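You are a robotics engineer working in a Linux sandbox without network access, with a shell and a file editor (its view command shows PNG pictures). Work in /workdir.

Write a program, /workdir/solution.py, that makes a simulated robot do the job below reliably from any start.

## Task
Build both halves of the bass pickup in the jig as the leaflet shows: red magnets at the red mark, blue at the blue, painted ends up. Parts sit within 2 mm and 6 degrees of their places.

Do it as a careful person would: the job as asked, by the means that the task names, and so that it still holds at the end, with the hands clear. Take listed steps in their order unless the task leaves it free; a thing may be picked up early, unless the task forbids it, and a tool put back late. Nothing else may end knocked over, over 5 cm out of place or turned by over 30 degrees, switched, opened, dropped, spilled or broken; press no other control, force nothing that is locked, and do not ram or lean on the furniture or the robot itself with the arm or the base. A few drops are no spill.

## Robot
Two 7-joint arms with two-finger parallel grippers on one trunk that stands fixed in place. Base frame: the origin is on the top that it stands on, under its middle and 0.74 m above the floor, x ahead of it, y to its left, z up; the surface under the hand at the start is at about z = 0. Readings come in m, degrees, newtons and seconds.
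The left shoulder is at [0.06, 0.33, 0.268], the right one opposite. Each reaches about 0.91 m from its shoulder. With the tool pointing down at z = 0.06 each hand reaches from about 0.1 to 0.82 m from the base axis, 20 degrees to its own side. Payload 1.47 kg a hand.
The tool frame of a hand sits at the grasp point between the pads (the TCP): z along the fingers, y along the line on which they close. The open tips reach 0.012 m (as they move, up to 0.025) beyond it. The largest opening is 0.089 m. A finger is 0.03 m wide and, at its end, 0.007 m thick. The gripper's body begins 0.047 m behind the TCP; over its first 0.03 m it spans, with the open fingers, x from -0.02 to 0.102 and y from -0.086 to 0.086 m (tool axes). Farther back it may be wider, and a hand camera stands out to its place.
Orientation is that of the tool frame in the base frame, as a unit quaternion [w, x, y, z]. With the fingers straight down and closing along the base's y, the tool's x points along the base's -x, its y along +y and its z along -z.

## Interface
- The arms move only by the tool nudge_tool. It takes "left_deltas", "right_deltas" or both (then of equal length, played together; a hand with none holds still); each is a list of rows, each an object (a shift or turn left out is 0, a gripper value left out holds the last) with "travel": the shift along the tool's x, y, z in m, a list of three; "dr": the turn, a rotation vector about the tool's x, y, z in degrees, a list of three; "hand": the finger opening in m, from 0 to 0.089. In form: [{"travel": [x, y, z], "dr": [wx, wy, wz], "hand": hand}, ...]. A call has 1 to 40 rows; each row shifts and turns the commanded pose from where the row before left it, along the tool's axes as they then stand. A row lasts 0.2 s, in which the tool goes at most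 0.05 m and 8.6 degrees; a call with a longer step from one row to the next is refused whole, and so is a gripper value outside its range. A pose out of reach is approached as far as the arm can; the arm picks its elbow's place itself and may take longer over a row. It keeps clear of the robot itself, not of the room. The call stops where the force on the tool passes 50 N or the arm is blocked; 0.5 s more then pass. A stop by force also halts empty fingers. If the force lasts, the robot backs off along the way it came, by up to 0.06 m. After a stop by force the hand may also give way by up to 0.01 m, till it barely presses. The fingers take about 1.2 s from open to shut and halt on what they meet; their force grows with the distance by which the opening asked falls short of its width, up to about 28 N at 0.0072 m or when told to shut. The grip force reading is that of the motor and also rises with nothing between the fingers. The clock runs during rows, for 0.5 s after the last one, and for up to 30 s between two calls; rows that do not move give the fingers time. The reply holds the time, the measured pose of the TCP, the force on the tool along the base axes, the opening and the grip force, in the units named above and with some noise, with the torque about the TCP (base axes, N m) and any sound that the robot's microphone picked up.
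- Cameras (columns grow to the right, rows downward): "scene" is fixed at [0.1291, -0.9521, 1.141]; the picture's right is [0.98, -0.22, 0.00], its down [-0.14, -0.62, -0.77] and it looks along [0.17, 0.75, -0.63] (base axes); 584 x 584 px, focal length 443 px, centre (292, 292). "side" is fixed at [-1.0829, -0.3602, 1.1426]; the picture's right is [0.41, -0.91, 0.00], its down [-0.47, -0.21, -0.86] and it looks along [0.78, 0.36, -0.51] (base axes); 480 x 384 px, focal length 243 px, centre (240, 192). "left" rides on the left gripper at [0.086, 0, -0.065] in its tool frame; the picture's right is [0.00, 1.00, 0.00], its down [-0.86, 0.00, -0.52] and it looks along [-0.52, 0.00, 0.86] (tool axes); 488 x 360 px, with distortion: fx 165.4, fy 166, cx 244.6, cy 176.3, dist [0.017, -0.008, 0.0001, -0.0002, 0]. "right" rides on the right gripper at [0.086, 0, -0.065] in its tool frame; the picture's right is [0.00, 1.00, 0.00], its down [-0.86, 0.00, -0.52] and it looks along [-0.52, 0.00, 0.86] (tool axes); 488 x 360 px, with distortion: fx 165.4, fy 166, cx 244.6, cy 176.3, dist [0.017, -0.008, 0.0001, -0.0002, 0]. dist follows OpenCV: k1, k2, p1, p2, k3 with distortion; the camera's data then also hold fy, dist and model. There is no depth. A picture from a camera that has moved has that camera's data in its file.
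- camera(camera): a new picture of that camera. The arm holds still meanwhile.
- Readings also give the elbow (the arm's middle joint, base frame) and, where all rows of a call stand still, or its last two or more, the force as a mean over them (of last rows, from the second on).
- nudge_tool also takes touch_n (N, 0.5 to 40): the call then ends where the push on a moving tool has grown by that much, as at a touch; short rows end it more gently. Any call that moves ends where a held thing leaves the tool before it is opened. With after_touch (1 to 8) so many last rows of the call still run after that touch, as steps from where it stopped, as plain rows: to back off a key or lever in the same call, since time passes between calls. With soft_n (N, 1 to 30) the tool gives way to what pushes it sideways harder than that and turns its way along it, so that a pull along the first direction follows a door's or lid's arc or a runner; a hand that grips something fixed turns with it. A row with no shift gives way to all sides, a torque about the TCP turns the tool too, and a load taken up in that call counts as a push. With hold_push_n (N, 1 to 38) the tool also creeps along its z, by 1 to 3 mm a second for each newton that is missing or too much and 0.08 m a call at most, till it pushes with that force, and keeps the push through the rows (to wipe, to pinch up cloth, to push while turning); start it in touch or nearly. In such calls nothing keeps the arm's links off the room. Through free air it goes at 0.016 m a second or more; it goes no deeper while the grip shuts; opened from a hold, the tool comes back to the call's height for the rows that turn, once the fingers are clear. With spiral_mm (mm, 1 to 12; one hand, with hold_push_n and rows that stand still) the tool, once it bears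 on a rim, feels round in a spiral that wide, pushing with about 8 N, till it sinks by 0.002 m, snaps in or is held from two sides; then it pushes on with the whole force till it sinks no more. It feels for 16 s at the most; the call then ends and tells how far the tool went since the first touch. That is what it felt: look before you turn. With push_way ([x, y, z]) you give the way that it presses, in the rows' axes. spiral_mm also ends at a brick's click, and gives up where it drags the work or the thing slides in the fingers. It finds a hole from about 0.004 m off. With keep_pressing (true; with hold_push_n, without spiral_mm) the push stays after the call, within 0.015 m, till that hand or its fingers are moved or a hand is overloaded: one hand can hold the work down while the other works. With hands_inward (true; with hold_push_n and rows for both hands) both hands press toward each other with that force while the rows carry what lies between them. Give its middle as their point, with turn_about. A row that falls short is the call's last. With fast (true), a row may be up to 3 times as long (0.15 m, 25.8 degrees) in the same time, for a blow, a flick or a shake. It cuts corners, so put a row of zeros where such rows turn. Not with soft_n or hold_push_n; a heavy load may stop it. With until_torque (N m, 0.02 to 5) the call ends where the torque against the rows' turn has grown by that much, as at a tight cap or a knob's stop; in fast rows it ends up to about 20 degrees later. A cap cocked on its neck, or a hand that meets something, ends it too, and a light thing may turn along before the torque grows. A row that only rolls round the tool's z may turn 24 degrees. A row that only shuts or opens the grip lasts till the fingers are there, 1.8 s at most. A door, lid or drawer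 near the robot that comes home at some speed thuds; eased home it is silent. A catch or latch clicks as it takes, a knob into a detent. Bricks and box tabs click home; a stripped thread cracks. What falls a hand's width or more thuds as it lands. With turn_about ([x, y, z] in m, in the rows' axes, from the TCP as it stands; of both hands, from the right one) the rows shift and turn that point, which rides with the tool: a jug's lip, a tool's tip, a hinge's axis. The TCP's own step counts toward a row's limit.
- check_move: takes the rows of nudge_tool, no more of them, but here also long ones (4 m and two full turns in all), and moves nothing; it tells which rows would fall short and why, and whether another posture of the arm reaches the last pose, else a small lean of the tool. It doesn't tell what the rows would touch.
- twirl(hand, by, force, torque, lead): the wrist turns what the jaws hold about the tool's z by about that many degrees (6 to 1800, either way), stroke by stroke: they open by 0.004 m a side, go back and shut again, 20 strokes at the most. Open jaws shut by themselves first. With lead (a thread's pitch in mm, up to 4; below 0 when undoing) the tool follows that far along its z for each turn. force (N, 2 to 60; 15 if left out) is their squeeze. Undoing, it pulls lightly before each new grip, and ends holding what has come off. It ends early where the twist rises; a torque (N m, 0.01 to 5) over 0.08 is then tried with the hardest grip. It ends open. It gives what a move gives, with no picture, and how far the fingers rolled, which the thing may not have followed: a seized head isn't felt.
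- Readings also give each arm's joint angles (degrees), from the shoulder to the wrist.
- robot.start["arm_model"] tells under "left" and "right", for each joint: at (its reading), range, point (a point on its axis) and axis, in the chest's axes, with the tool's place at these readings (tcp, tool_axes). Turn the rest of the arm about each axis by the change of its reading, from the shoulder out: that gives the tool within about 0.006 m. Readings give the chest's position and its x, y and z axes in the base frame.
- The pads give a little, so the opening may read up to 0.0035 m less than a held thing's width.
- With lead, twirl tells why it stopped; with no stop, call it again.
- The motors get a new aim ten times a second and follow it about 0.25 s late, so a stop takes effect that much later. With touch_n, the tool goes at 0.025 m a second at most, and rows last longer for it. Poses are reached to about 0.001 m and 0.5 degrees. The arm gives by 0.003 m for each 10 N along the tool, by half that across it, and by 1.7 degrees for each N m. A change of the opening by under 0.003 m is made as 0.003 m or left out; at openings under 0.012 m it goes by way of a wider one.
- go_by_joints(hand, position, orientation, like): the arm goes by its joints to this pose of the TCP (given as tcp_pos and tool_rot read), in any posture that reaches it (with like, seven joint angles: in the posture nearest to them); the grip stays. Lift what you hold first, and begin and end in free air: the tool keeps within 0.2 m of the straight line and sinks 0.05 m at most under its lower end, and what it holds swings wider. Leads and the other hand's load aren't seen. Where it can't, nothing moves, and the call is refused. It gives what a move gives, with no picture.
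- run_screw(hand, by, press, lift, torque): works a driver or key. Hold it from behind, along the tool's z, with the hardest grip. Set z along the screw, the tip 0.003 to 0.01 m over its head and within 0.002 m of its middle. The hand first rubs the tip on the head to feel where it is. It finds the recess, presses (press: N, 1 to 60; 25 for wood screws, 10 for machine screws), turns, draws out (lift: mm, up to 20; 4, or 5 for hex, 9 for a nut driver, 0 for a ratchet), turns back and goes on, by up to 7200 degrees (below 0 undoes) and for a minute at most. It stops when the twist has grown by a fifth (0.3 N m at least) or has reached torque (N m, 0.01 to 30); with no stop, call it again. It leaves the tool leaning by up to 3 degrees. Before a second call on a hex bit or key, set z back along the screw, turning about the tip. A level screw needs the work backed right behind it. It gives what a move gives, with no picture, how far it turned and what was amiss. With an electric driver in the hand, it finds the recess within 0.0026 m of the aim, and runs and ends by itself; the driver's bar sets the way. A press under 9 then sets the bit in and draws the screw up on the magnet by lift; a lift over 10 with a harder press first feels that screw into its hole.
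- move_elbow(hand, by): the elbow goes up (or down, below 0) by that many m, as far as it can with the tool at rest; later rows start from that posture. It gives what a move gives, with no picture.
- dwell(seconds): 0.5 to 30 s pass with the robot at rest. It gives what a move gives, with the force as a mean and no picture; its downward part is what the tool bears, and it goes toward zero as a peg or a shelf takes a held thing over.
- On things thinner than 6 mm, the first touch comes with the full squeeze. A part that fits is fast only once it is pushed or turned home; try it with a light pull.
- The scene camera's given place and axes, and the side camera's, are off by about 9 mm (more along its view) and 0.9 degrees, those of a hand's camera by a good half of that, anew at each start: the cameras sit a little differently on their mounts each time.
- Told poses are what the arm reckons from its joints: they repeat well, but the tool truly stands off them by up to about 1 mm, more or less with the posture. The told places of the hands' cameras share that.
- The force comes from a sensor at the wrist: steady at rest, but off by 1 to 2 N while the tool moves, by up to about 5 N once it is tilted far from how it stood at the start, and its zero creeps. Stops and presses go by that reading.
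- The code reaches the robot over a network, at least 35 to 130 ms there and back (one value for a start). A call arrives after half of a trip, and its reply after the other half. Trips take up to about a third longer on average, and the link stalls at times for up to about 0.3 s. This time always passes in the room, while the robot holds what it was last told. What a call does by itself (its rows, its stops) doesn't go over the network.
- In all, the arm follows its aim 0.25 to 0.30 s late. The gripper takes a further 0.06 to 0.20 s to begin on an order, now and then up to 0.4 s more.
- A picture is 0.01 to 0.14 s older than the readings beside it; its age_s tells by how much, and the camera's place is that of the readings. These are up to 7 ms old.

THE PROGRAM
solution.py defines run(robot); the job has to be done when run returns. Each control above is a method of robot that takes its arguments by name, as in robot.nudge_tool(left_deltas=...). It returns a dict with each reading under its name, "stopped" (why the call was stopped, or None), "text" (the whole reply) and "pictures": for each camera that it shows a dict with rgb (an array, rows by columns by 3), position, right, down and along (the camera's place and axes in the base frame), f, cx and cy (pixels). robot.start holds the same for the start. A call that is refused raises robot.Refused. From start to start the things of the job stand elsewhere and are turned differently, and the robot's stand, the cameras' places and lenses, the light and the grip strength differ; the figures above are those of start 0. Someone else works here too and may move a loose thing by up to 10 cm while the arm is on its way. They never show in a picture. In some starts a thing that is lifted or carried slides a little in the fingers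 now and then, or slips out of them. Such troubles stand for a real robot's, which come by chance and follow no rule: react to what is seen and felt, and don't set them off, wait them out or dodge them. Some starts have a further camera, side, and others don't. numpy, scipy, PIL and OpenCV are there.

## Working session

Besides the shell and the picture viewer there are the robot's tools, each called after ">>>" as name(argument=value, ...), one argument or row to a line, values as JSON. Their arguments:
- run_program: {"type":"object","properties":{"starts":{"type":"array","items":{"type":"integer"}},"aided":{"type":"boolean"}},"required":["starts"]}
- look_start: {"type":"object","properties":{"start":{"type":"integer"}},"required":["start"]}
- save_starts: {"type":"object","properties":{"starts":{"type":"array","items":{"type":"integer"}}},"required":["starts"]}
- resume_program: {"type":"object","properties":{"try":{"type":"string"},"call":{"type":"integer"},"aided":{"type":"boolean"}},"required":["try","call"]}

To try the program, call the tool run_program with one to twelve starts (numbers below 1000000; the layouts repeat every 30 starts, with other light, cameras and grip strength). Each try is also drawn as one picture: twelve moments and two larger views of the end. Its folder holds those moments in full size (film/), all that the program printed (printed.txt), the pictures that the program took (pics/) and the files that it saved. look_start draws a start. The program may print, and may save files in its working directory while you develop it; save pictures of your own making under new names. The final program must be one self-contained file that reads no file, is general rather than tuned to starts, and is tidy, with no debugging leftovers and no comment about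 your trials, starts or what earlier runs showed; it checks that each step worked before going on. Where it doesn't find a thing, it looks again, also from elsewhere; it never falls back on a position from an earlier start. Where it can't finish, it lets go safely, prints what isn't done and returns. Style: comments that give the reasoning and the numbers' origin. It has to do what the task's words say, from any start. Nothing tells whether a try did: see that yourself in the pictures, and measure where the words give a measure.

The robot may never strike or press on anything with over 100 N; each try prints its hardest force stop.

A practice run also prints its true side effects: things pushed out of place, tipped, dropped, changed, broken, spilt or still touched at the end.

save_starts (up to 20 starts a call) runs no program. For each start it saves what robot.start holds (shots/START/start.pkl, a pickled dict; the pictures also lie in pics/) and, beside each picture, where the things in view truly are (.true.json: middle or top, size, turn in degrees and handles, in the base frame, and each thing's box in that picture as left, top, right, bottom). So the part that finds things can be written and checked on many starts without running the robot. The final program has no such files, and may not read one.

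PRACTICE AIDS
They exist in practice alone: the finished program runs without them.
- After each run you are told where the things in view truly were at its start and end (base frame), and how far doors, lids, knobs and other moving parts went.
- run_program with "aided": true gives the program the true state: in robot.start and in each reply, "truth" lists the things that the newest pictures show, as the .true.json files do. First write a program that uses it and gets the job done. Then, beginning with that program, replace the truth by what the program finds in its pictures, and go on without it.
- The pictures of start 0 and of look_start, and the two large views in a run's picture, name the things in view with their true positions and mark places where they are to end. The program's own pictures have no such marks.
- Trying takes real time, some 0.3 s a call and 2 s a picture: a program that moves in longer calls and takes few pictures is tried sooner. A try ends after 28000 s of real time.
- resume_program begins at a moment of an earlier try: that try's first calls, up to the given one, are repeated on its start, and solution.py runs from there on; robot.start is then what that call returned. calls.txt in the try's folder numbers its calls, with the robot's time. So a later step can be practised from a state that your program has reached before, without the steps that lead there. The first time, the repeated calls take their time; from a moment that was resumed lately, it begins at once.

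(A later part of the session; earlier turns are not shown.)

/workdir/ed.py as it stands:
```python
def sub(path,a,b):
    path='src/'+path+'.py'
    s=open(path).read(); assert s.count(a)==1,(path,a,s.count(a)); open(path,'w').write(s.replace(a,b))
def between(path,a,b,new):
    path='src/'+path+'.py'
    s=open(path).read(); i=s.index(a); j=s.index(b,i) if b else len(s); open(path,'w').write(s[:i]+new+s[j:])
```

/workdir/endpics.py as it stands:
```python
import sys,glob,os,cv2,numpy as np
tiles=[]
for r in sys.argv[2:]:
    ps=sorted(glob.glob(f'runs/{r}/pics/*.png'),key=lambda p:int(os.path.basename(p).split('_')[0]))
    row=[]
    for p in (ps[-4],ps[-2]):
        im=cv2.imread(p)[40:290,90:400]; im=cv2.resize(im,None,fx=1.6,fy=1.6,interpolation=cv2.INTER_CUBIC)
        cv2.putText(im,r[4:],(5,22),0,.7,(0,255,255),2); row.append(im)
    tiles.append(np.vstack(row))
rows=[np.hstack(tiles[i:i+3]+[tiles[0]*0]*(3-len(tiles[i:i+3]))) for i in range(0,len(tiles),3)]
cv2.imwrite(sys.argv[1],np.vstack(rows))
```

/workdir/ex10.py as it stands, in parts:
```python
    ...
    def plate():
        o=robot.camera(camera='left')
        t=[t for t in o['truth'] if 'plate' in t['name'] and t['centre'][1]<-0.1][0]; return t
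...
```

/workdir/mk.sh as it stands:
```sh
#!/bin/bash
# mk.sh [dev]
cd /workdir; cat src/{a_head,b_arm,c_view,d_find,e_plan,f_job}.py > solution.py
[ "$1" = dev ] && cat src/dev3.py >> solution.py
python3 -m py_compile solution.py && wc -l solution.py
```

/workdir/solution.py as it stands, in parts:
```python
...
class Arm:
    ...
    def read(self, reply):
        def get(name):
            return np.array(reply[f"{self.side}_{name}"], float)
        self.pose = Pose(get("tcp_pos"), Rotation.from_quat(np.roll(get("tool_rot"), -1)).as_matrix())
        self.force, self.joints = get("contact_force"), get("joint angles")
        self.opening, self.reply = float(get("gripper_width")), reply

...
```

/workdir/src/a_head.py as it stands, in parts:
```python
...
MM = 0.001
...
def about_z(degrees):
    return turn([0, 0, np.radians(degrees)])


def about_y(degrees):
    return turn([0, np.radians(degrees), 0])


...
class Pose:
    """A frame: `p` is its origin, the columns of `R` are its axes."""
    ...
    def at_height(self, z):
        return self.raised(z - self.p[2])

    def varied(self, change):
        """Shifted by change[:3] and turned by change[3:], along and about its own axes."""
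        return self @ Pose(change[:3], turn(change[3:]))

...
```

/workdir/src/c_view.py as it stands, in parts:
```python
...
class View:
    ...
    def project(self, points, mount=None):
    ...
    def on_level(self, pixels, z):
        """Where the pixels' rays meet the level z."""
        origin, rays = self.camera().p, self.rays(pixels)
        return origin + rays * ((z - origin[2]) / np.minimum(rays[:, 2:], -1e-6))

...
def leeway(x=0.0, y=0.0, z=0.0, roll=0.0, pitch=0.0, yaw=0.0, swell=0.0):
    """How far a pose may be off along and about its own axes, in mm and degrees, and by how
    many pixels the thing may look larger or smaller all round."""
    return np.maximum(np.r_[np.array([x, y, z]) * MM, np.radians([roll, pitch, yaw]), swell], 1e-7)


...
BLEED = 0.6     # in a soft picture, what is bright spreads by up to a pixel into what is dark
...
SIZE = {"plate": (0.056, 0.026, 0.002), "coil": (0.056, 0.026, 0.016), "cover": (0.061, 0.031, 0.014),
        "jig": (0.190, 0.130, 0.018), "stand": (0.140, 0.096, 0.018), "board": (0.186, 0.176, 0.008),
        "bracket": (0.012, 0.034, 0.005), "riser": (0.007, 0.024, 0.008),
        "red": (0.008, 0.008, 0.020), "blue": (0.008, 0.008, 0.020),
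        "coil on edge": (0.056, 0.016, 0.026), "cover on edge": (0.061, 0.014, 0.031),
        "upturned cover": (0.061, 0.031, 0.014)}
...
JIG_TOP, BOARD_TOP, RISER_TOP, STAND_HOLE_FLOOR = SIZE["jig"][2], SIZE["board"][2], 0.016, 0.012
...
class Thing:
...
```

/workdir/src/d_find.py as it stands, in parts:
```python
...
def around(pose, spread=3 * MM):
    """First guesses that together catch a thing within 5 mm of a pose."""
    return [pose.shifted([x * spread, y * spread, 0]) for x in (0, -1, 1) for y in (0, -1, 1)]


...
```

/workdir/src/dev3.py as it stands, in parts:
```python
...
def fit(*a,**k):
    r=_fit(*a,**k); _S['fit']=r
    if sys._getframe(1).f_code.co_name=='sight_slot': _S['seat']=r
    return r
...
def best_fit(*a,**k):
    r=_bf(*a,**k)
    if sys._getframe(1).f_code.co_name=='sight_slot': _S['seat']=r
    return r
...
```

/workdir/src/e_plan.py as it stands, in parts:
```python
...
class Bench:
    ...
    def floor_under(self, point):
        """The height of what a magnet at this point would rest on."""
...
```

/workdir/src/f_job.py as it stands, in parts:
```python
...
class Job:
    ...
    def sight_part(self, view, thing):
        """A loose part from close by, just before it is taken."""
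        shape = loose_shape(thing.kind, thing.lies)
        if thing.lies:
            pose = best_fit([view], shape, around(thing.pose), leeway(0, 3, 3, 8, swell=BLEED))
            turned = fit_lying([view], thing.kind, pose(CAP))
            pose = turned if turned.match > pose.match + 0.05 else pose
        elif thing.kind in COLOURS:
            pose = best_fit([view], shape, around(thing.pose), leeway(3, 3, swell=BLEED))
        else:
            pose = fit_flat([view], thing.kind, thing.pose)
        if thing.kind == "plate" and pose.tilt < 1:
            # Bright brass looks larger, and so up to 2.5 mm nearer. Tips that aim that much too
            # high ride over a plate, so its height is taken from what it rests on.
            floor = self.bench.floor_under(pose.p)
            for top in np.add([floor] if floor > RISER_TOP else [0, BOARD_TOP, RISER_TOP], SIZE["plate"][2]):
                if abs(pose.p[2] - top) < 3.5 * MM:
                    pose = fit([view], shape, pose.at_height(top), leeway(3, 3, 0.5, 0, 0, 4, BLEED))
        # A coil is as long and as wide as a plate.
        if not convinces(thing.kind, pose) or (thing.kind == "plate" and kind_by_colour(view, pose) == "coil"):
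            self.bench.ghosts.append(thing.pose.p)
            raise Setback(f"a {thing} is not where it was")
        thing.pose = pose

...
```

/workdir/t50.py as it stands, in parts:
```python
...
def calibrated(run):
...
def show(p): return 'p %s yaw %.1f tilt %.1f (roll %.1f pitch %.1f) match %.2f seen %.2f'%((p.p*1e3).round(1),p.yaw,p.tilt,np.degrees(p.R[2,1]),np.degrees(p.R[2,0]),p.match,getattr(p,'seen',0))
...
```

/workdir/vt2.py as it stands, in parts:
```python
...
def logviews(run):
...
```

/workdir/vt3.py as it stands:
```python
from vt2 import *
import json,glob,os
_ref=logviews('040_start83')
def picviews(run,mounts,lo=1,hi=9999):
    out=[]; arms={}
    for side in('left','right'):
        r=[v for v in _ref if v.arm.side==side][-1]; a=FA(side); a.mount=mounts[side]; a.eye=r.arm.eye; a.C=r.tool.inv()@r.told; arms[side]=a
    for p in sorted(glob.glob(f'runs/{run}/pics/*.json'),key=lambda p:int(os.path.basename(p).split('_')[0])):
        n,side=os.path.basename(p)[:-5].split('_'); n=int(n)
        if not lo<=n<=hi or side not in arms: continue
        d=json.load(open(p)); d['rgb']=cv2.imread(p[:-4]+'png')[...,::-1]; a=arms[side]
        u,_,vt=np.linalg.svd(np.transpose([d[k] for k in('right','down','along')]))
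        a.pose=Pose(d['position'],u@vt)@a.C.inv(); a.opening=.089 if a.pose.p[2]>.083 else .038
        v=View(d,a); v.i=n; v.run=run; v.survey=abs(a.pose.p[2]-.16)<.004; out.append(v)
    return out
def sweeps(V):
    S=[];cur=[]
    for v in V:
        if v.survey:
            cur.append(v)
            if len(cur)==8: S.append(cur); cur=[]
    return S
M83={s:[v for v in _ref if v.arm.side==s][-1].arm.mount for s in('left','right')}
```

```bash
cd /workdir; python3 - <<'E'
from ed import *
sub('f_job','''            for top in np.add([floor] if floor > RISER_TOP else [0, BOARD_TOP, RISER_TOP], SIZE["plate"][2]):
                if abs(pose.p[2] - top) < 3.5 * MM:
                    pose = fit([view], shape, pose.at_height(top), leeway(3, 3, 0.5, 0, 0, 4, BLEED))
''','''            for top in np.add([floor] if floor > RISER_TOP else [RISER_TOP, BOARD_TOP, 0], SIZE["plate"][2]):
                guess = Pose(view.on_level(view.project(pose.p), top)[0], pose.R)
                rested = fit([view], shape, guess, leeway(3, 3, 0.5, 0, 0, 4, BLEED))
                if abs(pose.p[2] - top) < 3.5 * MM or rested.match > pose.match + 0.1:
                    pose = rested
''')
E
cat > t55.py <<'E'
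from vt3 import *
import glob,sys,types
rng=np.random.default_rng(0)
def new(view,guess,floor=0):
    J=types.SimpleNamespace(bench=types.SimpleNamespace(floor_under=lambda p:floor,ghosts=[])); t=Thing('plate',guess)
    try: Job.sight_part(J,view,t)
    except Setback: return None
    return t.pose
n=0;worst=[]
for path in sorted(glob.glob('runs/*/log.pkl'))[::-1]:
    run=path.split('/')[1]
    try: V=logviews(run)
    except Exception as e: continue
    for v in V:
        if v.tag!='take' or not getattr(v,'truth',None): continue
        T=[t for t in v.truth if 'plate' in t['name'] and np.hypot(*(np.array(t['centre'])-v.tool.p)[:2])<.03]
        if not T: continue
        t=T[0]; true=Pose(np.array(t['centre'])+[0,0,.001],about_z(t['yaw']))
        if t['tilt']>3 or v.tool.p[2]>.095: continue
        row=[]
        for dz in (0,3,8,8,-6):
            g=true.varied(np.r_[rng.normal(0,2,2)*MM,dz*MM,0,0,np.radians(rng.normal(0,2))])
            a=new(v,g,.018 if .0185<t['centre'][2]<.02 else 0); row.append('none' if a is None else '%.1f z%.1f m%.2f'%(np.hypot(*(a.p-true.p)[:2])*1e3,(a.p-true.p)[2]*1e3,a.match))
        n+=1; print(run,'z%.0f'%(true.p[2]*1e3),' | '.join(row),flush=True)
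    if n>=45: break
E
timeout 560 python3 t55.py
```

```text
054_start91 z10 0.9 z0.2 m0.95 | 0.9 z0.2 m0.95 | 0.9 z0.2 m0.95 | 0.9 z0.2 m0.95 | 0.9 z0.2 m0.95
054_start91 z10 0.5 z0.1 m0.97 | 0.5 z0.1 m0.97 | none | 0.5 z0.1 m0.97 | 0.5 z0.1 m0.97
054_start91 z20 2.4 z0.2 m1.00 | 2.4 z0.2 m1.00 | 2.4 z0.1 m1.00 | 16.3 z0.1 m0.73 | 2.4 z0.2 m1.00
044_start83 z20 0.8 z0.1 m1.00 | 0.8 z0.1 m1.00 | 0.8 z0.1 m1.00 | 0.8 z0.1 m1.00 | 0.8 z0.1 m1.00
040_start87 z18 0.6 z-0.0 m0.98 | 0.7 z-0.0 m0.98 | 0.6 z-0.1 m0.98 | 0.6 z-0.0 m0.98 | 0.6 z-0.0 m0.98
040_start87 z18 1.1 z0.1 m0.98 | 1.1 z0.1 m0.98 | 0.8 z-0.1 m1.00 | 3.0 z-0.1 m0.85 | 1.1 z0.1 m0.98
040_start83 z18 0.4 z0.1 m1.00 | 0.4 z0.1 m1.00 | 0.4 z0.1 m1.00 | 0.4 z0.1 m1.00 | 0.4 z0.1 m1.00
040_start83 z18 0.3 z0.1 m1.00 | 0.3 z0.1 m1.00 | 0.3 z0.1 m1.00 | 0.3 z0.1 m1.00 | 0.3 z0.1 m1.00
040_start71 z18 0.4 z0.0 m1.00 | 0.4 z0.0 m1.00 | 0.4 z0.0 m1.00 | 0.4 z0.0 m1.00 | 0.4 z0.0 m1.00
040_start71 z18 1.3 z0.2 m1.00 | 2.8 z-0.0 m0.90 | 1.3 z0.2 m1.00 | 1.3 z0.2 m1.00 | 1.3 z0.2 m1.00
037_start69 z18 1.3 z0.0 m1.00 | 1.3 z0.0 m1.00 | 5.0 z-7.8 m0.93 | 4.6 z-0.2 m0.90 | 1.3 z0.0 m1.00
037_start69 z18 0.9 z0.1 m1.00 | 0.9 z0.1 m1.00 | 0.9 z0.1 m1.00 | 0.9 z0.1 m1.00 | 0.9 z0.1 m1.00
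037_start68 z18 0.1 z0.0 m1.00 | 0.1 z0.0 m1.00 | 0.1 z0.0 m1.00 | 0.1 z0.0 m1.00 | 0.1 z0.0 m1.00
037_start68 z18 0.5 z0.1 m0.98 | 0.5 z0.1 m0.98 | 0.5 z0.1 m0.98 | 0.5 z0.1 m0.98 | 0.5 z0.1 m0.98
037_start67 z18 0.5 z0.1 m1.00 | 0.5 z0.1 m1.00 | 0.5 z0.1 m1.00 | 5.1 z-0.1 m0.87 | 0.5 z0.1 m1.00
037_start67 z18 0.7 z0.1 m1.00 | 0.7 z0.1 m1.00 | 0.7 z0.1 m1.00 | 0.7 z0.1 m1.00 | 0.7 z0.1 m1.00
037_start66 z18 0.9 z0.0 m1.00 | 0.9 z0.0 m0.98 | 0.9 z0.0 m0.98 | 0.9 z0.0 m0.98 | 0.9 z0.0 m1.00
037_start66 z18 0.5 z0.1 m1.00 | 0.5 z0.1 m1.00 | 0.5 z0.1 m1.00 | 0.5 z0.1 m1.00 | 0.5 z0.1 m1.00
037_start64 z18 0.4 z0.1 m0.98 | 0.4 z0.1 m0.98 | 0.4 z0.1 m0.98 | 2.9 z-0.2 m0.88 | 0.4 z0.1 m0.98
037_start64 z18 0.1 z0.1 m1.00 | 0.1 z0.1 m1.00 | 5.8 z-0.1 m0.87 | 0.1 z0.1 m1.00 | 0.1 z0.1 m1.00
037_start62 z18 0.7 z0.1 m1.00 | 0.7 z0.0 m1.00 | 0.7 z0.0 m1.00 | 0.7 z0.0 m1.00 | 0.7 z0.1 m1.00
037_start62 z18 1.3 z-0.0 m1.00 | 1.3 z-0.0 m1.00 | 1.3 z0.0 m1.00 | 1.2 z-0.1 m1.00 | 1.3 z-0.0 m1.00
037_start62 z18 0.5 z-0.0 m1.00 | 0.5 z-0.0 m1.00 | 0.5 z-0.0 m1.00 | 0.5 z-0.0 m1.00 | 0.5 z-0.0 m1.00
033_start47 z18 0.3 z0.2 m1.00 | 0.3 z0.1 m1.00 | 4.0 z-0.1 m0.90 | 4.0 z-0.1 m0.90 | 0.3 z0.2 m1.00
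033_start47 z18 0.2 z0.1 m1.00 | 0.2 z0.1 m1.00 | 0.2 z0.1 m1.00 | 0.2 z0.1 m1.00 | 0.2 z0.1 m1.00
033_start47 z18 0.7 z0.0 m0.98 | 0.7 z0.0 m0.98 | 0.7 z0.0 m0.98 | 0.7 z0.0 m0.98 | 0.7 z0.0 m0.98
033_start3 z18 0.5 z0.2 m1.00 | 0.6 z0.2 m1.00 | 0.5 z0.2 m1.00 | 0.5 z0.2 m1.00 | 0.5 z0.2 m1.00
033_start3 z18 0.7 z0.1 m0.97 | 0.7 z0.1 m0.97 | 0.7 z0.1 m0.97 | 0.7 z0.1 m0.97 | 0.7 z0.1 m0.97
033_start28 z18 0.5 z0.1 m1.00 | 0.5 z0.1 m1.00 | 0.5 z0.1 m1.00 | 0.5 z0.1 m1.00 | 0.5 z0.1 m1.00
033_start28 z18 0.4 z0.1 m1.00 | 0.4 z0.1 m1.00 | 0.4 z0.1 m1.00 | 0.4 z0.1 m1.00 | 0.4 z0.1 m1.00
033_start1 z18 0.3 z0.0 m0.98 | 0.3 z0.0 m0.98 | 0.3 z0.0 m0.98 | 0.3 z0.0 m0.98 | 0.3 z0.1 m0.98
033_start1 z18 0.8 z0.0 m1.00 | 0.8 z0.0 m1.00 | 0.7 z-0.0 m1.00 | 2.8 z-0.0 m0.88 | 9.2 z0.0 m0.78
033_start1 z20 none | none | none | none | none
032_start28 z18 0.7 z-0.0 m1.00 | 0.7 z-0.0 m1.00 | 0.7 z-0.0 m1.00 | 4.0 z0.0 m0.85 | 0.7 z-0.0 m1.00
032_start28 z18 0.9 z0.1 m0.98 | 0.9 z0.1 m0.98 | 9.9 z0.0 m0.80 | 0.9 z0.1 m0.98 | 0.9 z0.1 m0.98
032_start28 z20 0.3 z-0.1 m0.98 | 0.3 z-0.1 m0.98 | 5.7 z7.4 m0.87 | 1.7 z4.1 m1.00 | 0.3 z-0.1 m0.98
032_start28 z18 0.9 z0.2 m1.00 | 0.9 z0.2 m1.00 | 0.9 z0.2 m1.00 | 0.9 z0.2 m1.00 | 0.9 z0.2 m1.00
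032_start12 z18 1.1 z-0.0 m1.00 | 1.1 z-0.0 m1.00 | 1.1 z-0.0 m1.00 | 1.1 z-0.0 m1.00 | 1.1 z-0.0 m1.00
032_start12 z18 0.6 z0.0 m1.00 | 0.6 z0.0 m1.00 | 0.6 z0.0 m1.00 | 0.6 z0.0 m1.00 | 0.6 z0.0 m1.00
032_start12 z20 0.5 z-0.0 m0.92 | 0.5 z-0.0 m0.92 | 7.3 z0.0 m0.83 | 9.1 z11.8 m0.88 | 0.5 z-0.0 m0.92
032_start10 z18 0.3 z0.1 m1.00 | 0.3 z0.1 m1.00 | 0.3 z0.1 m1.00 | 0.3 z0.1 m1.00 | 0.3 z0.1 m1.00
032_start10 z18 0.3 z0.0 m1.00 | 0.3 z0.0 m1.00 | 1.4 z4.2 m0.92 | 1.5 z4.3 m0.92 | 0.3 z0.0 m1.00
032_start10 z20 none | none | none | none | none
032_start10 z20 none | none | none | none | none
030_start5 z18 1.0 z-0.0 m1.00 | 0.9 z-0.1 m1.00 | 0.9 z-0.1 m1.00 | 0.9 z-0.1 m1.00 | 1.0 z-0.0 m1.00
030_start5 z18 1.0 z0.1 m1.00 | 1.0 z0.1 m1.00 | 13.5 z-16.1 m0.95 | 1.0 z0.1 m1.00 | 1.0 z0.1 m1.00
```

```bash
cd /workdir; python3 - <<'E'
from ed import *
between('f_job','''            floor = self.bench.floor_under(pose.p)
            for top in np.add''','''        # A coil is as long and as wide as a plate.''','''            floor = self.bench.floor_under(pose.p)
            tops = np.add([floor] if floor > RISER_TOP else [0, BOARD_TOP, RISER_TOP], SIZE["plate"][2])
            guesses = [guess for top in sorted(tops, key=lambda top: abs(top - pose.p[2]))
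                       for guess in around(Pose(view.on_level(view.project(pose.p), top)[0], pose.R))]
            rested = best_fit([view], shape, guesses, leeway(3, 3, 0.5, 0, 0, 4, BLEED))
            if abs(rested.p - pose.p)[2] < 3.5 * MM or rested.match > pose.match + 0.05:
                pose = rested
''')
E
timeout 570 python3 t55.py
```

```text
054_start91 z10 0.9 z0.2 m0.95 | 0.9 z0.2 m0.95 | 0.9 z0.2 m0.95 | 0.9 z0.2 m0.95 | 0.9 z0.2 m0.95
054_start91 z10 0.5 z0.1 m0.97 | 0.5 z0.1 m0.97 | none | 0.5 z0.1 m0.97 | 0.5 z0.1 m0.97
054_start91 z20 2.4 z0.2 m1.00 | 2.4 z0.2 m1.00 | 2.4 z0.1 m1.00 | 16.7 z-0.1 m0.77 | 2.4 z0.2 m1.00
044_start83 z20 0.8 z0.1 m1.00 | 0.8 z0.1 m1.00 | 0.8 z0.1 m1.00 | 0.8 z0.1 m1.00 | 0.8 z0.1 m1.00
040_start87 z18 0.6 z-0.0 m0.98 | 0.7 z-0.0 m0.98 | 0.6 z-0.1 m0.98 | 0.6 z-0.0 m0.98 | 0.6 z-0.0 m0.98
040_start87 z18 1.1 z0.1 m0.98 | 1.1 z0.1 m0.98 | 0.8 z-0.1 m1.00 | 0.8 z-0.1 m1.00 | 1.1 z0.1 m0.98
040_start83 z18 0.4 z0.1 m1.00 | 0.4 z0.1 m1.00 | 0.4 z0.1 m1.00 | 0.4 z0.1 m1.00 | 0.4 z0.1 m1.00
040_start83 z18 0.3 z0.1 m1.00 | 0.3 z0.1 m1.00 | 0.3 z0.1 m1.00 | 0.3 z0.1 m1.00 | 0.3 z0.1 m1.00
040_start71 z18 0.4 z0.0 m1.00 | 0.4 z0.0 m1.00 | 0.4 z0.0 m1.00 | 0.4 z0.0 m1.00 | 0.4 z0.0 m1.00
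040_start71 z18 1.3 z0.2 m1.00 | 1.3 z0.2 m1.00 | 1.3 z0.2 m1.00 | 1.3 z0.2 m1.00 | 1.3 z0.2 m1.00
037_start69 z18 1.3 z0.0 m1.00 | 1.3 z0.0 m1.00 | 1.3 z0.0 m1.00 | 15.8 z-16.0 m0.93 | 1.3 z0.0 m1.00
037_start69 z18 0.9 z0.1 m1.00 | 0.9 z0.1 m1.00 | 0.9 z0.1 m1.00 | 0.9 z0.1 m1.00 | 0.9 z0.1 m1.00
037_start68 z18 0.1 z0.0 m1.00 | 0.1 z0.0 m1.00 | 0.1 z0.0 m1.00 | 0.1 z0.0 m1.00 | 0.1 z0.0 m1.00
037_start68 z18 0.5 z0.1 m0.98 | 0.5 z0.1 m0.98 | 0.5 z0.1 m0.98 | 0.5 z0.1 m0.98 | 0.5 z0.1 m0.98
037_start67 z18 0.5 z0.1 m1.00 | 0.5 z0.1 m1.00 | 0.5 z0.1 m1.00 | 19.0 z-15.9 m0.93 | 0.5 z0.1 m1.00
037_start67 z18 0.7 z0.1 m1.00 | 0.7 z0.1 m1.00 | 0.7 z0.1 m1.00 | 0.7 z0.1 m1.00 | 13.5 z-15.9 m0.93
037_start66 z18 0.9 z0.0 m1.00 | 0.9 z0.0 m0.98 | 0.9 z0.0 m0.98 | 0.9 z0.0 m0.98 | 0.9 z0.0 m1.00
037_start66 z18 0.5 z0.1 m1.00 | 0.5 z0.1 m1.00 | 0.5 z0.1 m1.00 | 0.5 z0.1 m1.00 | 0.5 z0.1 m1.00
037_start64 z18 0.4 z0.1 m0.98 | 0.4 z0.1 m0.98 | 0.4 z0.1 m0.98 | 0.4 z0.1 m0.98 | 0.4 z0.1 m0.98
037_start64 z18 0.1 z0.1 m1.00 | 0.1 z0.1 m1.00 | 6.9 z1.0 m0.87 | 0.1 z0.1 m1.00 | 0.1 z0.1 m1.00
037_start62 z18 0.7 z0.1 m1.00 | 0.7 z0.0 m1.00 | 0.7 z0.0 m1.00 | 0.7 z0.0 m1.00 | 0.7 z0.1 m1.00
037_start62 z18 1.3 z-0.0 m1.00 | 1.3 z-0.0 m1.00 | 1.3 z0.0 m1.00 | 1.2 z-0.1 m1.00 | 1.3 z-0.0 m1.00
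037_start62 z18 0.5 z-0.0 m1.00 | 0.5 z-0.0 m1.00 | 0.5 z-0.0 m1.00 | 0.5 z-0.0 m1.00 | 0.5 z-0.0 m1.00
033_start47 z18 0.3 z0.2 m1.00 | 0.3 z0.1 m1.00 | 0.3 z0.1 m1.00 | 0.3 z0.1 m1.00 | 0.3 z0.2 m1.00
033_start47 z18 0.2 z0.1 m1.00 | 0.2 z0.1 m1.00 | 0.2 z0.1 m1.00 | 0.2 z0.1 m1.00 | 0.2 z0.1 m1.00
033_start47 z18 0.7 z0.0 m0.98 | 0.7 z0.0 m0.98 | 0.7 z0.0 m0.98 | 0.7 z0.0 m0.98 | 0.7 z0.0 m0.98
033_start3 z18 0.5 z0.2 m1.00 | 0.6 z0.2 m1.00 | 0.5 z0.2 m1.00 | 0.5 z0.2 m1.00 | 0.5 z0.2 m1.00
033_start3 z18 0.7 z0.1 m0.97 | 0.7 z0.1 m0.97 | 0.7 z0.1 m0.97 | 0.7 z0.1 m0.97 | 0.7 z0.1 m0.97
033_start28 z18 0.5 z0.1 m1.00 | 0.5 z0.1 m1.00 | 0.5 z0.1 m1.00 | 0.5 z0.1 m1.00 | 0.5 z0.1 m1.00
033_start28 z18 0.4 z0.1 m1.00 | 0.4 z0.1 m1.00 | 0.4 z0.1 m1.00 | 0.4 z0.1 m1.00 | 0.4 z0.1 m1.00
033_start1 z18 0.3 z0.0 m0.98 | 0.3 z0.0 m0.98 | 0.3 z0.0 m0.98 | 0.3 z0.0 m0.98 | 0.3 z0.1 m0.98
033_start1 z18 0.8 z0.0 m1.00 | 0.8 z0.0 m1.00 | 0.7 z-0.0 m1.00 | 0.8 z0.0 m1.00 | 7.6 z0.2 m0.85
033_start1 z20 none | none | none | none | none
032_start28 z18 0.7 z-0.0 m1.00 | 0.7 z-0.0 m1.00 | 0.7 z-0.0 m1.00 | 0.7 z-0.1 m1.00 | 0.7 z-0.0 m1.00
032_start28 z18 0.9 z0.1 m0.98 | 0.9 z0.1 m0.98 | 7.9 z1.5 m0.82 | 0.9 z0.1 m0.98 | 0.9 z0.1 m0.98
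032_start28 z20 0.3 z-0.1 m0.98 | 0.3 z-0.1 m0.98 | 0.3 z-0.1 m0.98 | 1.7 z4.1 m1.00 | 0.3 z-0.1 m0.98
032_start28 z18 0.9 z0.2 m1.00 | 0.9 z0.2 m1.00 | 0.9 z0.2 m1.00 | 0.9 z0.2 m1.00 | 0.9 z0.2 m1.00
032_start12 z18 1.1 z-0.0 m1.00 | 1.1 z-0.0 m1.00 | 1.1 z-0.0 m1.00 | 1.1 z-0.0 m1.00 | 1.1 z-0.0 m1.00
032_start12 z18 0.6 z0.0 m1.00 | 0.6 z0.0 m1.00 | 0.6 z0.0 m1.00 | 0.6 z0.0 m1.00 | 0.6 z0.0 m1.00
032_start12 z20 0.5 z-0.0 m0.92 | 0.5 z-0.0 m0.92 | 0.5 z-0.1 m0.92 | 9.1 z11.8 m0.88 | 0.5 z-0.0 m0.92
032_start10 z18 0.3 z0.1 m1.00 | 0.3 z0.1 m1.00 | 0.3 z0.1 m1.00 | 0.3 z0.1 m1.00 | 0.3 z0.1 m1.00
032_start10 z18 0.3 z0.0 m1.00 | 0.3 z0.0 m1.00 | 0.2 z-0.0 m1.00 | 0.2 z-0.0 m1.00 | 0.3 z0.0 m1.00
032_start10 z20 none | none | none | none | none
032_start10 z20 none | none | none | none | none
030_start5 z18 1.0 z-0.0 m1.00 | 0.9 z-0.1 m1.00 | 0.9 z-0.1 m1.00 | 0.9 z-0.1 m1.00 | 1.0 z-0.0 m1.00
030_start5 z18 1.0 z0.1 m1.00 | 1.0 z0.1 m1.00 | 0.9 z0.0 m1.00 | 1.0 z0.1 m1.00 | 1.0 z0.1 m1.00
```

```bash
cd /workdir; python3 - <<'E'
from ed import *
between('f_job','''            guesses = [guess for top in sorted''','''        # A coil is as long and as wide as a plate.''','''            top = tops[abs(tops - pose.p[2]).argmin()]
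            guess = Pose(view.on_level(view.project(pose.p), top)[0], pose.R)
            rested = best_fit([view], shape, around(guess), leeway(3, 3, 0.5, 0, 0, 4, BLEED))
            if abs(top - pose.p[2]) < 3.5 * MM or rested.match > pose.match + 0.05:
                pose = rested
''')
E
timeout 570 python3 t55.py | grep -vE '^[0-9_a-z]+ z[0-9]+( [01]\.[0-9] z-?0\.[0-9] m[01]\.[0-9]+( \|)?){5}$'
cat > t56.py <<'E'
from t50 import *
import types
V,jig=calibrated('060_start91'); by={v.i:v for v in V}
t=Thing('plate',Pose([.2117,.1763,.0264],about_z(-88.8)@about_y(7.7)))
Job.sight_part(types.SimpleNamespace(bench=types.SimpleNamespace(floor_under=lambda p:.016,ghosts=[])),by[146],t); print(show(t.pose))
E
python3 t56.py
```

```text
054_start91 z10 0.5 z0.1 m0.97 | 0.5 z0.1 m0.97 | none | 0.5 z0.1 m0.97 | 0.5 z0.1 m0.97
054_start91 z20 2.4 z0.2 m1.00 | 2.4 z0.2 m1.00 | 2.4 z0.1 m1.00 | 16.7 z-0.1 m0.77 | 2.4 z0.2 m1.00
037_start69 z18 1.3 z0.0 m1.00 | 1.3 z0.0 m1.00 | 1.3 z0.0 m1.00 | 4.6 z-0.2 m0.90 | 1.3 z0.0 m1.00
037_start67 z18 0.5 z0.1 m1.00 | 0.5 z0.1 m1.00 | 0.5 z0.1 m1.00 | 2.9 z-0.1 m0.92 | 0.5 z0.1 m1.00
037_start67 z18 0.7 z0.1 m1.00 | 0.7 z0.1 m1.00 | 0.7 z0.1 m1.00 | 0.7 z0.1 m1.00 | 4.5 z-7.8 m0.85
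037_start64 z18 0.1 z0.1 m1.00 | 0.1 z0.1 m1.00 | 3.2 z-0.0 m0.88 | 0.1 z0.1 m1.00 | 0.1 z0.1 m1.00
033_start1 z18 0.8 z0.0 m1.00 | 0.8 z0.0 m1.00 | 0.7 z-0.0 m1.00 | 0.8 z0.0 m1.00 | 7.6 z0.2 m0.85
033_start1 z20 none | none | none | none | none
032_start28 z18 0.9 z0.1 m0.98 | 0.9 z0.1 m0.98 | 4.2 z-0.1 m0.83 | 0.9 z0.1 m0.98 | 0.9 z0.1 m0.98
032_start28 z20 0.3 z-0.1 m0.98 | 0.3 z-0.1 m0.98 | 0.3 z-0.1 m0.98 | 1.7 z4.1 m1.00 | 0.3 z-0.1 m0.98
032_start12 z20 0.5 z-0.0 m0.92 | 0.5 z-0.0 m0.92 | 0.5 z-0.1 m0.92 | 9.1 z11.8 m0.88 | 0.5 z-0.0 m0.92
032_start10 z20 none | none | none | none | none
032_start10 z20 none | none | none | none | none
right mount [-0.1 -5.9  7.2] [ 0.26  0.66 -0.09] jig [ 0.221 -0.093  0.018] 1.0
left mount [-0.6 -2.7 -6. ] [-0.52  0.11 -0.15] jig [ 0.22  -0.092  0.018] 0.99
p [207.8 175.3  23. ] yaw -87.6 tilt 0.0 (roll -0.0 pitch 0.0) match 0.80 seen 1.00
```

```bash
cd /workdir; python3 - <<'E'
from ed import *
sub('f_job','''            rested = best_fit([view], shape, around(guess), leeway(3, 3, 0.5, 0, 0, 4, BLEED))
''','''            guesses = around(guess) + around(guess, 7 * MM)[1:]      # a riser's edge can pass for the plate's
            rested = best_fit([view], shape, guesses, leeway(3, 3, 0.5, 0, 0, 4, BLEED))
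''')
E
python3 t56.py; timeout 540 python3 t55.py | grep -vE '^[0-9_a-z]+ z[0-9]+( [01]\.[0-9] z-?0\.[0-9] m[01]\.[0-9]+( \|)?){5}$'
```

```text
right mount [-0.1 -5.9  7.2] [ 0.26  0.66 -0.09] jig [ 0.221 -0.093  0.018] 1.0
left mount [-0.6 -2.7 -6. ] [-0.52  0.11 -0.15] jig [ 0.22  -0.092  0.018] 0.99
p [207.8 180.   18. ] yaw -87.4 tilt 0.0 (roll -0.0 pitch 0.0) match 0.97 seen 1.00
054_start91 z10 0.5 z0.1 m0.97 | 0.5 z0.1 m0.97 | none | 0.5 z0.1 m0.97 | 0.5 z0.1 m0.97
054_start91 z20 2.4 z0.2 m1.00 | 2.4 z0.2 m1.00 | 2.4 z0.1 m1.00 | 6.3 z0.1 m0.78 | 2.4 z0.2 m1.00
037_start69 z18 1.3 z0.0 m1.00 | 1.3 z0.0 m1.00 | 1.3 z0.0 m1.00 | 4.6 z-0.2 m0.90 | 1.3 z0.0 m1.00
037_start67 z18 0.7 z0.1 m1.00 | 0.7 z0.1 m1.00 | 0.7 z0.1 m1.00 | 0.7 z0.1 m1.00 | 7.4 z-8.1 m0.93
033_start1 z20 none | none | none | none | none
032_start28 z20 0.3 z-0.1 m0.98 | 0.3 z-0.1 m0.98 | 0.3 z-0.1 m0.98 | 1.7 z4.1 m1.00 | 0.3 z-0.1 m0.98
032_start12 z20 0.5 z-0.0 m0.92 | 0.5 z-0.0 m0.92 | 0.5 z-0.1 m0.92 | 9.1 z11.8 m0.88 | 0.5 z-0.0 m0.92
032_start10 z20 none | none | none | none | none
032_start10 z20 none | none | none | none | none
```

```bash
cd /workdir; ./mk.sh; awk 'length>120{print FILENAME": "FNR": "length}' solution.py; python3 -m pyflakes solution.py 2>&1 | head; python3 - <<'E'
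import ast,re,collections
s=open('/workdir/solution.py').read(); t=ast.parse(s)
names=[n.name for n in ast.walk(t) if isinstance(n,(ast.FunctionDef,ast.ClassDef))]
names+=[x.id for n in t.body if isinstance(n,ast.Assign) for tg in n.targets for x in ast.walk(tg) if isinstance(x,ast.Name)]
print([n for n in set(names) if len(re.findall(r'\b'+n+r'\b',s))<2 and not n.startswith('__')])
E
grep -niE 'start [0-9]|trial|debug|earlier run|open\(|truth|todo' solution.py; grep -n -A32 'def sight_part' solution.py; cp solution.py v/final_v4.py.txt; rm -rf src_bak_v4; cp -r src src_bak_v4; md5sum solution.py
```

```text
1888 solution.py
python3.13: No module named pyflakes
['run']
1574:    def sight_part(self, view, thing):
1575-        """A loose part from close by, just before it is taken."""
1576-        shape = loose_shape(thing.kind, thing.lies)
1577-        if thing.lies:
1578-            pose = best_fit([view], shape, around(thing.pose), leeway(0, 3, 3, 8, swell=BLEED))
1579-            turned = fit_lying([view], thing.kind, pose(CAP))
1580-            pose = turned if turned.match > pose.match + 0.05 else pose
1581-        elif thing.kind in COLOURS:
1582-            pose = best_fit([view], shape, around(thing.pose), leeway(3, 3, swell=BLEED))
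1583-        else:
1584-            pose = fit_flat([view], thing.kind, thing.pose)
1585-        if thing.kind == "plate" and pose.tilt < 1:
1586-            # Bright brass looks larger, and so up to 2.5 mm nearer. Tips that aim that much too
1587-            # high ride over a plate, so its height is taken from what it rests on.
1588-            floor = self.bench.floor_under(pose.p)
1589-            tops = np.add([floor] if floor > RISER_TOP else [0, BOARD_TOP, RISER_TOP], SIZE["plate"][2])
1590-            top = tops[abs(tops - pose.p[2]).argmin()]
1591-            guess = Pose(view.on_level(view.project(pose.p), top)[0], pose.R)
1592-            guesses = around(guess) + around(guess, 7 * MM)[1:]      # a riser's edge can pass for the plate's
1593-            rested = best_fit([view], shape, guesses, leeway(3, 3, 0.5, 0, 0, 4, BLEED))
1594-            if abs(top - pose.p[2]) < 3.5 * MM or rested.match > pose.match + 0.05:
1595-                pose = rested
1596-        # A coil is as long and as wide as a plate.
1597-        if not convinces(thing.kind, pose) or (thing.kind == "plate" and kind_by_colour(view, pose) == "coil"):
1598-            self.bench.ghosts.append(thing.pose.p)
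1599-            raise Setback(f"a {thing} is not where it was")
1600-        thing.pose = pose
1601-
1602-    def close_on(self, arm, thing, grip):
1603-        """Slide the open fingers along the thing and shut them. Returns the grip as it came out."""
1604-        hold = thing.pose @ grip.held.inv()
1605-        arm.move(hold.backed((hold.inv() @ arm.aim).p[2] * -1))
1606-        arm.feel(hold, 4, slow=0.010)
32a8a041fb72f7fcf54d8a8a26c428fe  solution.py
```

>>> run_program(
  starts=[91,92,93,96,98,100],
)

```text
start 91: the program ran to its end; ended at 658 s after 615 calls; force stops 0; side effects: none; picture: runs/061_start91/film.png
truly, at the start (base frame, m): pickup jig middle [0.221, -0.093, 0.012], turned -36.0 degrees; brass base plate middle [0.209, 0.18, 0.017], turned -87.0 degrees; wound coil middle [0.272, 0.154, 0.016], turned -90.0 degrees; pickup cover middle [0.248, 0.296, 0.007], turned 132.0 degrees; north pole magnet middle [0.19, -0.27, 0.004], turned -82.0 degrees; north pole magnet middle [0.234, -0.284, 0.022], turned -90.0 degrees; north pole magnet middle [0.286, -0.316, 0.022], turned -90.0 degrees; north pole magnet middle [0.315, -0.307, 0.01], turned -3.0 degrees; brass base plate middle [0.209, 0.09, 0.017], turned -92.0 degrees; wound coil middle [0.343, 0.164, 0.016], turned 10.0 degrees; pickup cover middle [0.337, 0.09, 0.015], turned -96.0 degrees; south pole magnet middle [0.286, -0.252, 0.022], turned -90.0 degrees; south pole magnet middle [0.314, -0.256, 0.01], turned 72.0 degrees; south pole magnet middle [0.234, -0.316, 0.022], turned -90.0 degrees; south pole magnet middle [0.234, -0.348, 0.022], turned -90.0 degrees; pickup leaflet middle [0.497, -0.086, 0.133], turned -89.0 degrees
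truly, at the end (base frame, m): pickup jig middle [0.221, -0.093, 0.012], turned -36.0 degrees; brass base plate middle [0.24, -0.134, 0.019], turned -37.0 degrees; wound coil middle [0.202, -0.052, 0.028], turned -36.0 degrees; pickup cover middle [0.241, -0.135, 0.031], turned 144.0 degrees; north pole magnet middle [0.216, -0.063, 0.03], turned 102.0 degrees; north pole magnet middle [0.197, -0.049, 0.03], turned -97.0 degrees; north pole magnet middle [0.187, -0.041, 0.03], turned -35.0 degrees; north pole magnet middle [0.206, -0.056, 0.03], turned -50.0 degrees; brass base plate middle [0.202, -0.052, 0.019], turned -36.0 degrees; wound coil middle [0.241, -0.134, 0.028], turned -36.0 degrees; pickup cover middle [0.201, -0.052, 0.031], turned -36.0 degrees; south pole magnet middle [0.226, -0.124, 0.03], turned -96.0 degrees; south pole magnet middle [0.255, -0.145, 0.03], turned 44.0 degrees; south pole magnet middle [0.236, -0.131, 0.03], turned -171.0 degrees; south pole magnet middle [0.246, -0.138, 0.03], turned -172.0 degrees
Both halves are built.

start 92: the program ran to its end; ended at 594 s after 543 calls; force stops 0; side effects: none; picture: runs/061_start92/film.png
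truly, at the start (base frame, m): pickup jig middle [0.26, -0.208, 0.012], turned 21.0 degrees; brass base plate middle [0.259, 0.08, 0.017], turned -87.0 degrees; wound coil middle [0.309, 0.19, 0.008], turned -90.0 degrees; pickup cover middle [0.389, 0.141, 0.012], turned 156.0 degrees; north pole magnet middle [0.252, -0.343, 0.01], turned 152.0 degrees; north pole magnet middle [0.284, -0.384, 0.022], turned -90.0 degrees; north pole magnet middle [0.336, -0.416, 0.022], turned -90.0 degrees; north pole magnet middle [0.365, -0.44, 0.01], turned -46.0 degrees; brass base plate middle [0.259, -0.01, 0.017], turned -92.0 degrees; wound coil middle [0.411, 0.063, 0.016], turned 16.0 degrees; pickup cover middle [0.378, -0.065, 0.012], turned 180.0 degrees; south pole magnet middle [0.365, -0.329, 0.01], turned -123.0 degrees; south pole magnet middle [0.336, -0.384, 0.022], turned -90.0 degrees; south pole magnet middle [0.252, -0.447, 0.01], turned 145.0 degrees; pickup leaflet middle [0.534, -0.192, 0.133], turned -90.0 degrees; blue tour t-shirt middle [0.341, -0.737, 0.046], its own corners (two of the hem, then the upper outer ends) [[0.383, -0.638, 0.002], [0.365, -0.67, 0.002], [0.301, -0.64, 0.031], [0.315, -0.641, 0.004]], the middle of its top edge [0.32, -0.795, 0.079], 12% lying open
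truly, at the end (base frame, m): pickup jig middle [0.26, -0.208, 0.012], turned 21.0 degrees; brass base plate middle [0.215, -0.202, 0.019], turned 21.0 degrees; wound coil middle [0.214, -0.202, 0.028], turned -159.0 degrees; pickup cover middle [0.306, -0.214, 0.031], turned 21.0 degrees; north pole magnet middle [0.22, -0.199, 0.03], turned -171.0 degrees; north pole magnet middle [0.198, -0.208, 0.03], turned 6.0 degrees; north pole magnet middle [0.208, -0.204, 0.03], turned -98.0 degrees; north pole magnet middle [0.231, -0.195, 0.03], turned -22.0 degrees; brass base plate middle [0.306, -0.214, 0.019], turned -159.0 degrees; wound coil middle [0.305, -0.214, 0.028], turned 21.0 degrees; pickup cover middle [0.214, -0.201, 0.031], turned 21.0 degrees; south pole magnet middle [0.322, -0.208, 0.03], turned 72.0 degrees; south pole magnet middle [0.3, -0.217, 0.03], turned -86.0 degrees; south pole magnet middle [0.311, -0.212, 0.03], turned 151.0 degrees; south pole magnet middle [0.289, -0.221, 0.03], turned 97.0 degrees
truly, parts that move: brown shipping carton back wall turns from 90 (shut) to 0 (open) degrees: 178 at the start, 178 to 178 on the way, 178 at the end; brown shipping carton back bottom flap turns from 90 (shut) to 0 (open) degrees: 0 at the start, 0 to 0 on the way, 0 at the end; brown shipping carton back top flap turns from 90 (shut) to 0 (open) degrees: 0 at the start, 0 to 0 on the way, 0 at the end
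Both halves are built.

start 93: the program ran to its end; ended at 532 s after 527 calls; force stops 0; side effects: none; picture: runs/061_start93/film.png
truly, at the start (base frame, m): pickup jig middle [0.31, -0.19, 0.012], turned -90.0 degrees; brass base plate middle [0.259, 0.08, 0.017], turned -87.0 degrees; wound coil middle [0.351, 0.193, 0.008], turned 66.0 degrees; pickup cover middle [0.387, 0.08, 0.015], turned -88.0 degrees; north pole magnet middle [0.295, -0.322, 0.01], turned -123.0 degrees; north pole magnet middle [0.253, -0.321, 0.01], turned 151.0 degrees; north pole magnet middle [0.362, -0.42, 0.01], turned 118.0 degrees; north pole magnet middle [0.364, -0.389, 0.01], turned -42.0 degrees; brass base plate middle [0.259, -0.01, 0.017], turned -92.0 degrees; wound coil middle [0.323, -0.01, 0.016], turned -85.0 degrees; pickup cover middle [0.389, -0.048, 0.015], turned -50.0 degrees; south pole magnet middle [0.336, -0.352, 0.022], turned -90.0 degrees; south pole magnet middle [0.356, -0.322, 0.01], turned -25.0 degrees; south pole magnet middle [0.284, -0.416, 0.022], turned -90.0 degrees; south pole magnet middle [0.258, -0.446, 0.01], turned 116.0 degrees; pickup leaflet middle [0.547, -0.179, 0.133], turned -94.0 degrees
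truly, at the end (base frame, m): pickup jig middle [0.31, -0.19, 0.012], turned -90.0 degrees; brass base plate middle [0.332, -0.15, 0.019], turned -90.0 degrees; wound coil middle [0.288, -0.23, 0.028], turned 90.0 degrees; pickup cover middle [0.289, -0.23, 0.031], turned -90.0 degrees; north pole magnet middle [0.332, -0.131, 0.03], turned 151.0 degrees; brass base plate middle [0.288, -0.23, 0.019], turned -90.0 degrees; wound coil middle [0.332, -0.15, 0.028], turned -90.0 degrees; pickup cover middle [0.333, -0.149, 0.031], turned -90.0 degrees
Both halves are built.

start 96: the program ran to its end; ended at 680 s after 655 calls; force stops 0; side effects: none; picture: runs/061_start96/film.png
truly, at the start (base frame, m): pickup jig middle [0.241, -0.106, 0.012], turned -109.0 degrees; brass base plate middle [0.209, 0.18, 0.017], turned -87.0 degrees; wound coil middle [0.273, 0.18, 0.016], turned -94.0 degrees; pickup cover middle [0.277, 0.264, 0.007], turned 157.0 degrees; north pole magnet middle [0.203, -0.281, 0.01], turned -41.0 degrees; north pole magnet middle [0.234, -0.284, 0.022], turned -90.0 degrees; north pole magnet middle [0.316, -0.297, 0.01], turned -67.0 degrees; north pole magnet middle [0.271, -0.379, 0.01], turned -26.0 degrees; brass base plate middle [0.209, 0.09, 0.017], turned -92.0 degrees; wound coil middle [0.273, 0.09, 0.016], turned -85.0 degrees; pickup cover middle [0.336, 0.105, 0.015], turned -149.0 degrees; south pole magnet middle [0.286, -0.252, 0.022], turned -90.0 degrees; south pole magnet middle [0.286, -0.284, 0.022], turned -90.0 degrees; south pole magnet middle [0.234, -0.316, 0.022], turned -90.0 degrees; pickup leaflet middle [0.484, -0.127, 0.133], turned -91.0 degrees; magnet stand middle [0.26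, -0.3, 0.009], turned -90.0 degrees
truly, at the end (base frame, m): pickup jig middle [0.241, -0.106, 0.012], turned -109.0 degrees; brass base plate middle [0.207, -0.137, 0.019], turned -108.0 degrees; wound coil middle [0.275, -0.075, 0.028], turned -109.0 degrees; pickup cover middle [0.207, -0.137, 0.031], turned 71.0 degrees; north pole magnet middle [0.269, -0.092, 0.03], turned 18.0 degrees; north pole magnet middle [0.277, -0.069, 0.03], turned -171.0 degrees; north pole magnet middle [0.273, -0.081, 0.03], turned -3.0 degrees; north pole magnet middle [0.281, -0.058, 0.03], turned -34.0 degrees; brass base plate middle [0.275, -0.075, 0.019], turned -108.0 degrees; wound coil middle [0.207, -0.137, 0.028], turned -109.0 degrees; pickup cover middle [0.275, -0.075, 0.031], turned -109.0 degrees; south pole magnet middle [0.213, -0.12, 0.03], turned -49.0 degrees; south pole magnet middle [0.209, -0.131, 0.03], turned -94.0 degrees; south pole magnet middle [0.206, -0.142, 0.03], turned -63.0 degrees; south pole magnet middle [0.202, -0.154, 0.03], turned -124.0 degrees
a part has slipped out of the right hand; looking again
Both halves are built.

start 98: the program ran to its end; ended at 608 s after 552 calls; force stops 0; side effects: none; picture: runs/061_start98/film.png
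truly, at the start (base frame, m): pickup jig middle [0.257, -0.1, 0.012], turned 13.0 degrees; brass base plate middle [0.209, 0.18, 0.017], turned -87.0 degrees; wound coil middle [0.312, 0.29, 0.008], turned 94.0 degrees; pickup cover middle [0.263, 0.267, 0.007], turned 87.0 degrees; north pole magnet middle [0.234, -0.252, 0.022], turned -90.0 degrees; north pole magnet middle [0.203, -0.271, 0.01], turned -89.0 degrees; north pole magnet middle [0.315, -0.306, 0.01], turned 174.0 degrees; north pole magnet middle [0.286, -0.348, 0.022], turned -90.0 degrees; brass base plate middle [0.209, 0.09, 0.017], turned -92.0 degrees; wound coil middle [0.273, 0.09, 0.016], turned -85.0 degrees; pickup cover middle [0.337, 0.09, 0.015], turned -96.0 degrees; south pole magnet middle [0.286, -0.252, 0.022], turned -90.0 degrees; south pole magnet middle [0.316, -0.281, 0.01], turned 24.0 degrees; south pole magnet middle [0.205, -0.32, 0.01], turned -166.0 degrees; south pole magnet middle [0.234, -0.348, 0.022], turned -90.0 degrees; pickup leaflet middle [0.489, -0.036, 0.133], turned -90.0 degrees
truly, at the end (base frame, m): pickup jig middle [0.257, -0.1, 0.012], turned 13.0 degrees; brass base plate middle [0.301, -0.113, 0.019], turned -168.0 degrees; wound coil middle [0.301, -0.113, 0.028], turned 13.0 degrees; pickup cover middle [0.301, -0.113, 0.031], turned 13.0 degrees; north pole magnet middle [0.207, -0.089, 0.03], turned -138.0 degrees; north pole magnet middle [0.219, -0.086, 0.03], turned -75.0 degrees; north pole magnet middle [0.231, -0.084, 0.03], turned 168.0 degrees; north pole magnet middle [0.196, -0.091, 0.03], turned -93.0 degrees; brass base plate middle [0.213, -0.088, 0.019], turned -167.0 degrees; wound coil middle [0.213, -0.088, 0.028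], turned -167.0 degrees; pickup cover middle [0.213, -0.088, 0.031], turned -167.0 degrees; south pole magnet middle [0.283, -0.117, 0.03], turned -92.0 degrees; south pole magnet middle [0.295, -0.115, 0.03], turned 20.0 degrees; south pole magnet middle [0.319, -0.109, 0.03], turned -150.0 degrees; south pole magnet middle [0.308, -0.112, 0.03], turned -122.0 degrees
Both halves are built.

start 100: the program ran to its end; ended at 563 s after 578 calls; force stops 0; side effects: none; picture: runs/061_start100/film.png
truly, at the start (base frame, m): pickup jig middle [0.316, -0.032, 0.012], turned 118.0 degrees; brass base plate middle [0.259, 0.23, 0.017], turned -87.0 degrees; wound coil middle [0.256, 0.325, 0.008], turned -16.0 degrees; pickup cover middle [0.334, 0.298, 0.012], turned 129.0 degrees; north pole magnet middle [0.284, -0.202, 0.022], turned -90.0 degrees; north pole magnet middle [0.284, -0.234, 0.022], turned -90.0 degrees; north pole magnet middle [0.336, -0.266, 0.022], turned -90.0 degrees; north pole magnet middle [0.336, -0.298, 0.022], turned -90.0 degrees; brass base plate middle [0.259, 0.14, 0.017], turned -92.0 degrees; wound coil middle [0.323, 0.14, 0.016], turned -85.0 degrees; pickup cover middle [0.387, 0.14, 0.015], turned -96.0 degrees; south pole magnet middle [0.336, -0.202, 0.022], turned -90.0 degrees; south pole magnet middle [0.336, -0.234, 0.022], turned -90.0 degrees; south pole magnet middle [0.284, -0.266, 0.022], turned -90.0 degrees; south pole magnet middle [0.26, -0.327, 0.01], turned 17.0 degrees; pickup leaflet middle [0.545, -0.086, 0.133], turned -92.0 degrees
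truly, at the end (base frame, m): pickup jig middle [0.316, -0.032, 0.012], turned 118.0 degrees; brass base plate middle [0.317, 0.013, 0.019], turned -62.0 degrees; wound coil middle [0.317, 0.014, 0.028], turned -62.0 degrees; pickup cover middle [0.316, -0.078, 0.031], turned 118.0 degrees; north pole magnet middle [0.324, -0.094, 0.03], turned -92.0 degrees; north pole magnet middle [0.318, -0.083, 0.03], turned -92.0 degrees; north pole magnet middle [0.307, -0.062, 0.03], turned -122.0 degrees; north pole magnet middle [0.313, -0.072, 0.03], turned -121.0 degrees; brass base plate middle [0.315, -0.078, 0.019], turned -62.0 degrees; wound coil middle [0.316, -0.078, 0.028], turned -62.0 degrees; pickup cover middle [0.317, 0.014, 0.031], turned -61.0 degrees; south pole magnet middle [0.326, -0.002, 0.03], turned -91.0 degrees; south pole magnet middle [0.32, 0.009, 0.03], turned -91.0 degrees; south pole magnet middle [0.314, 0.019, 0.03], turned -91.0 degrees; south pole magnet middle [0.308, 0.03, 0.03], turned -115.0 degrees
a part has slipped out of the left hand; looking again
Both halves are built.
```

```bash
cd /workdir; python3 endpics.py v/out.png 061_start91 061_start92 061_start93 061_start96 061_start98 061_start100
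```

```text
(no output)
```

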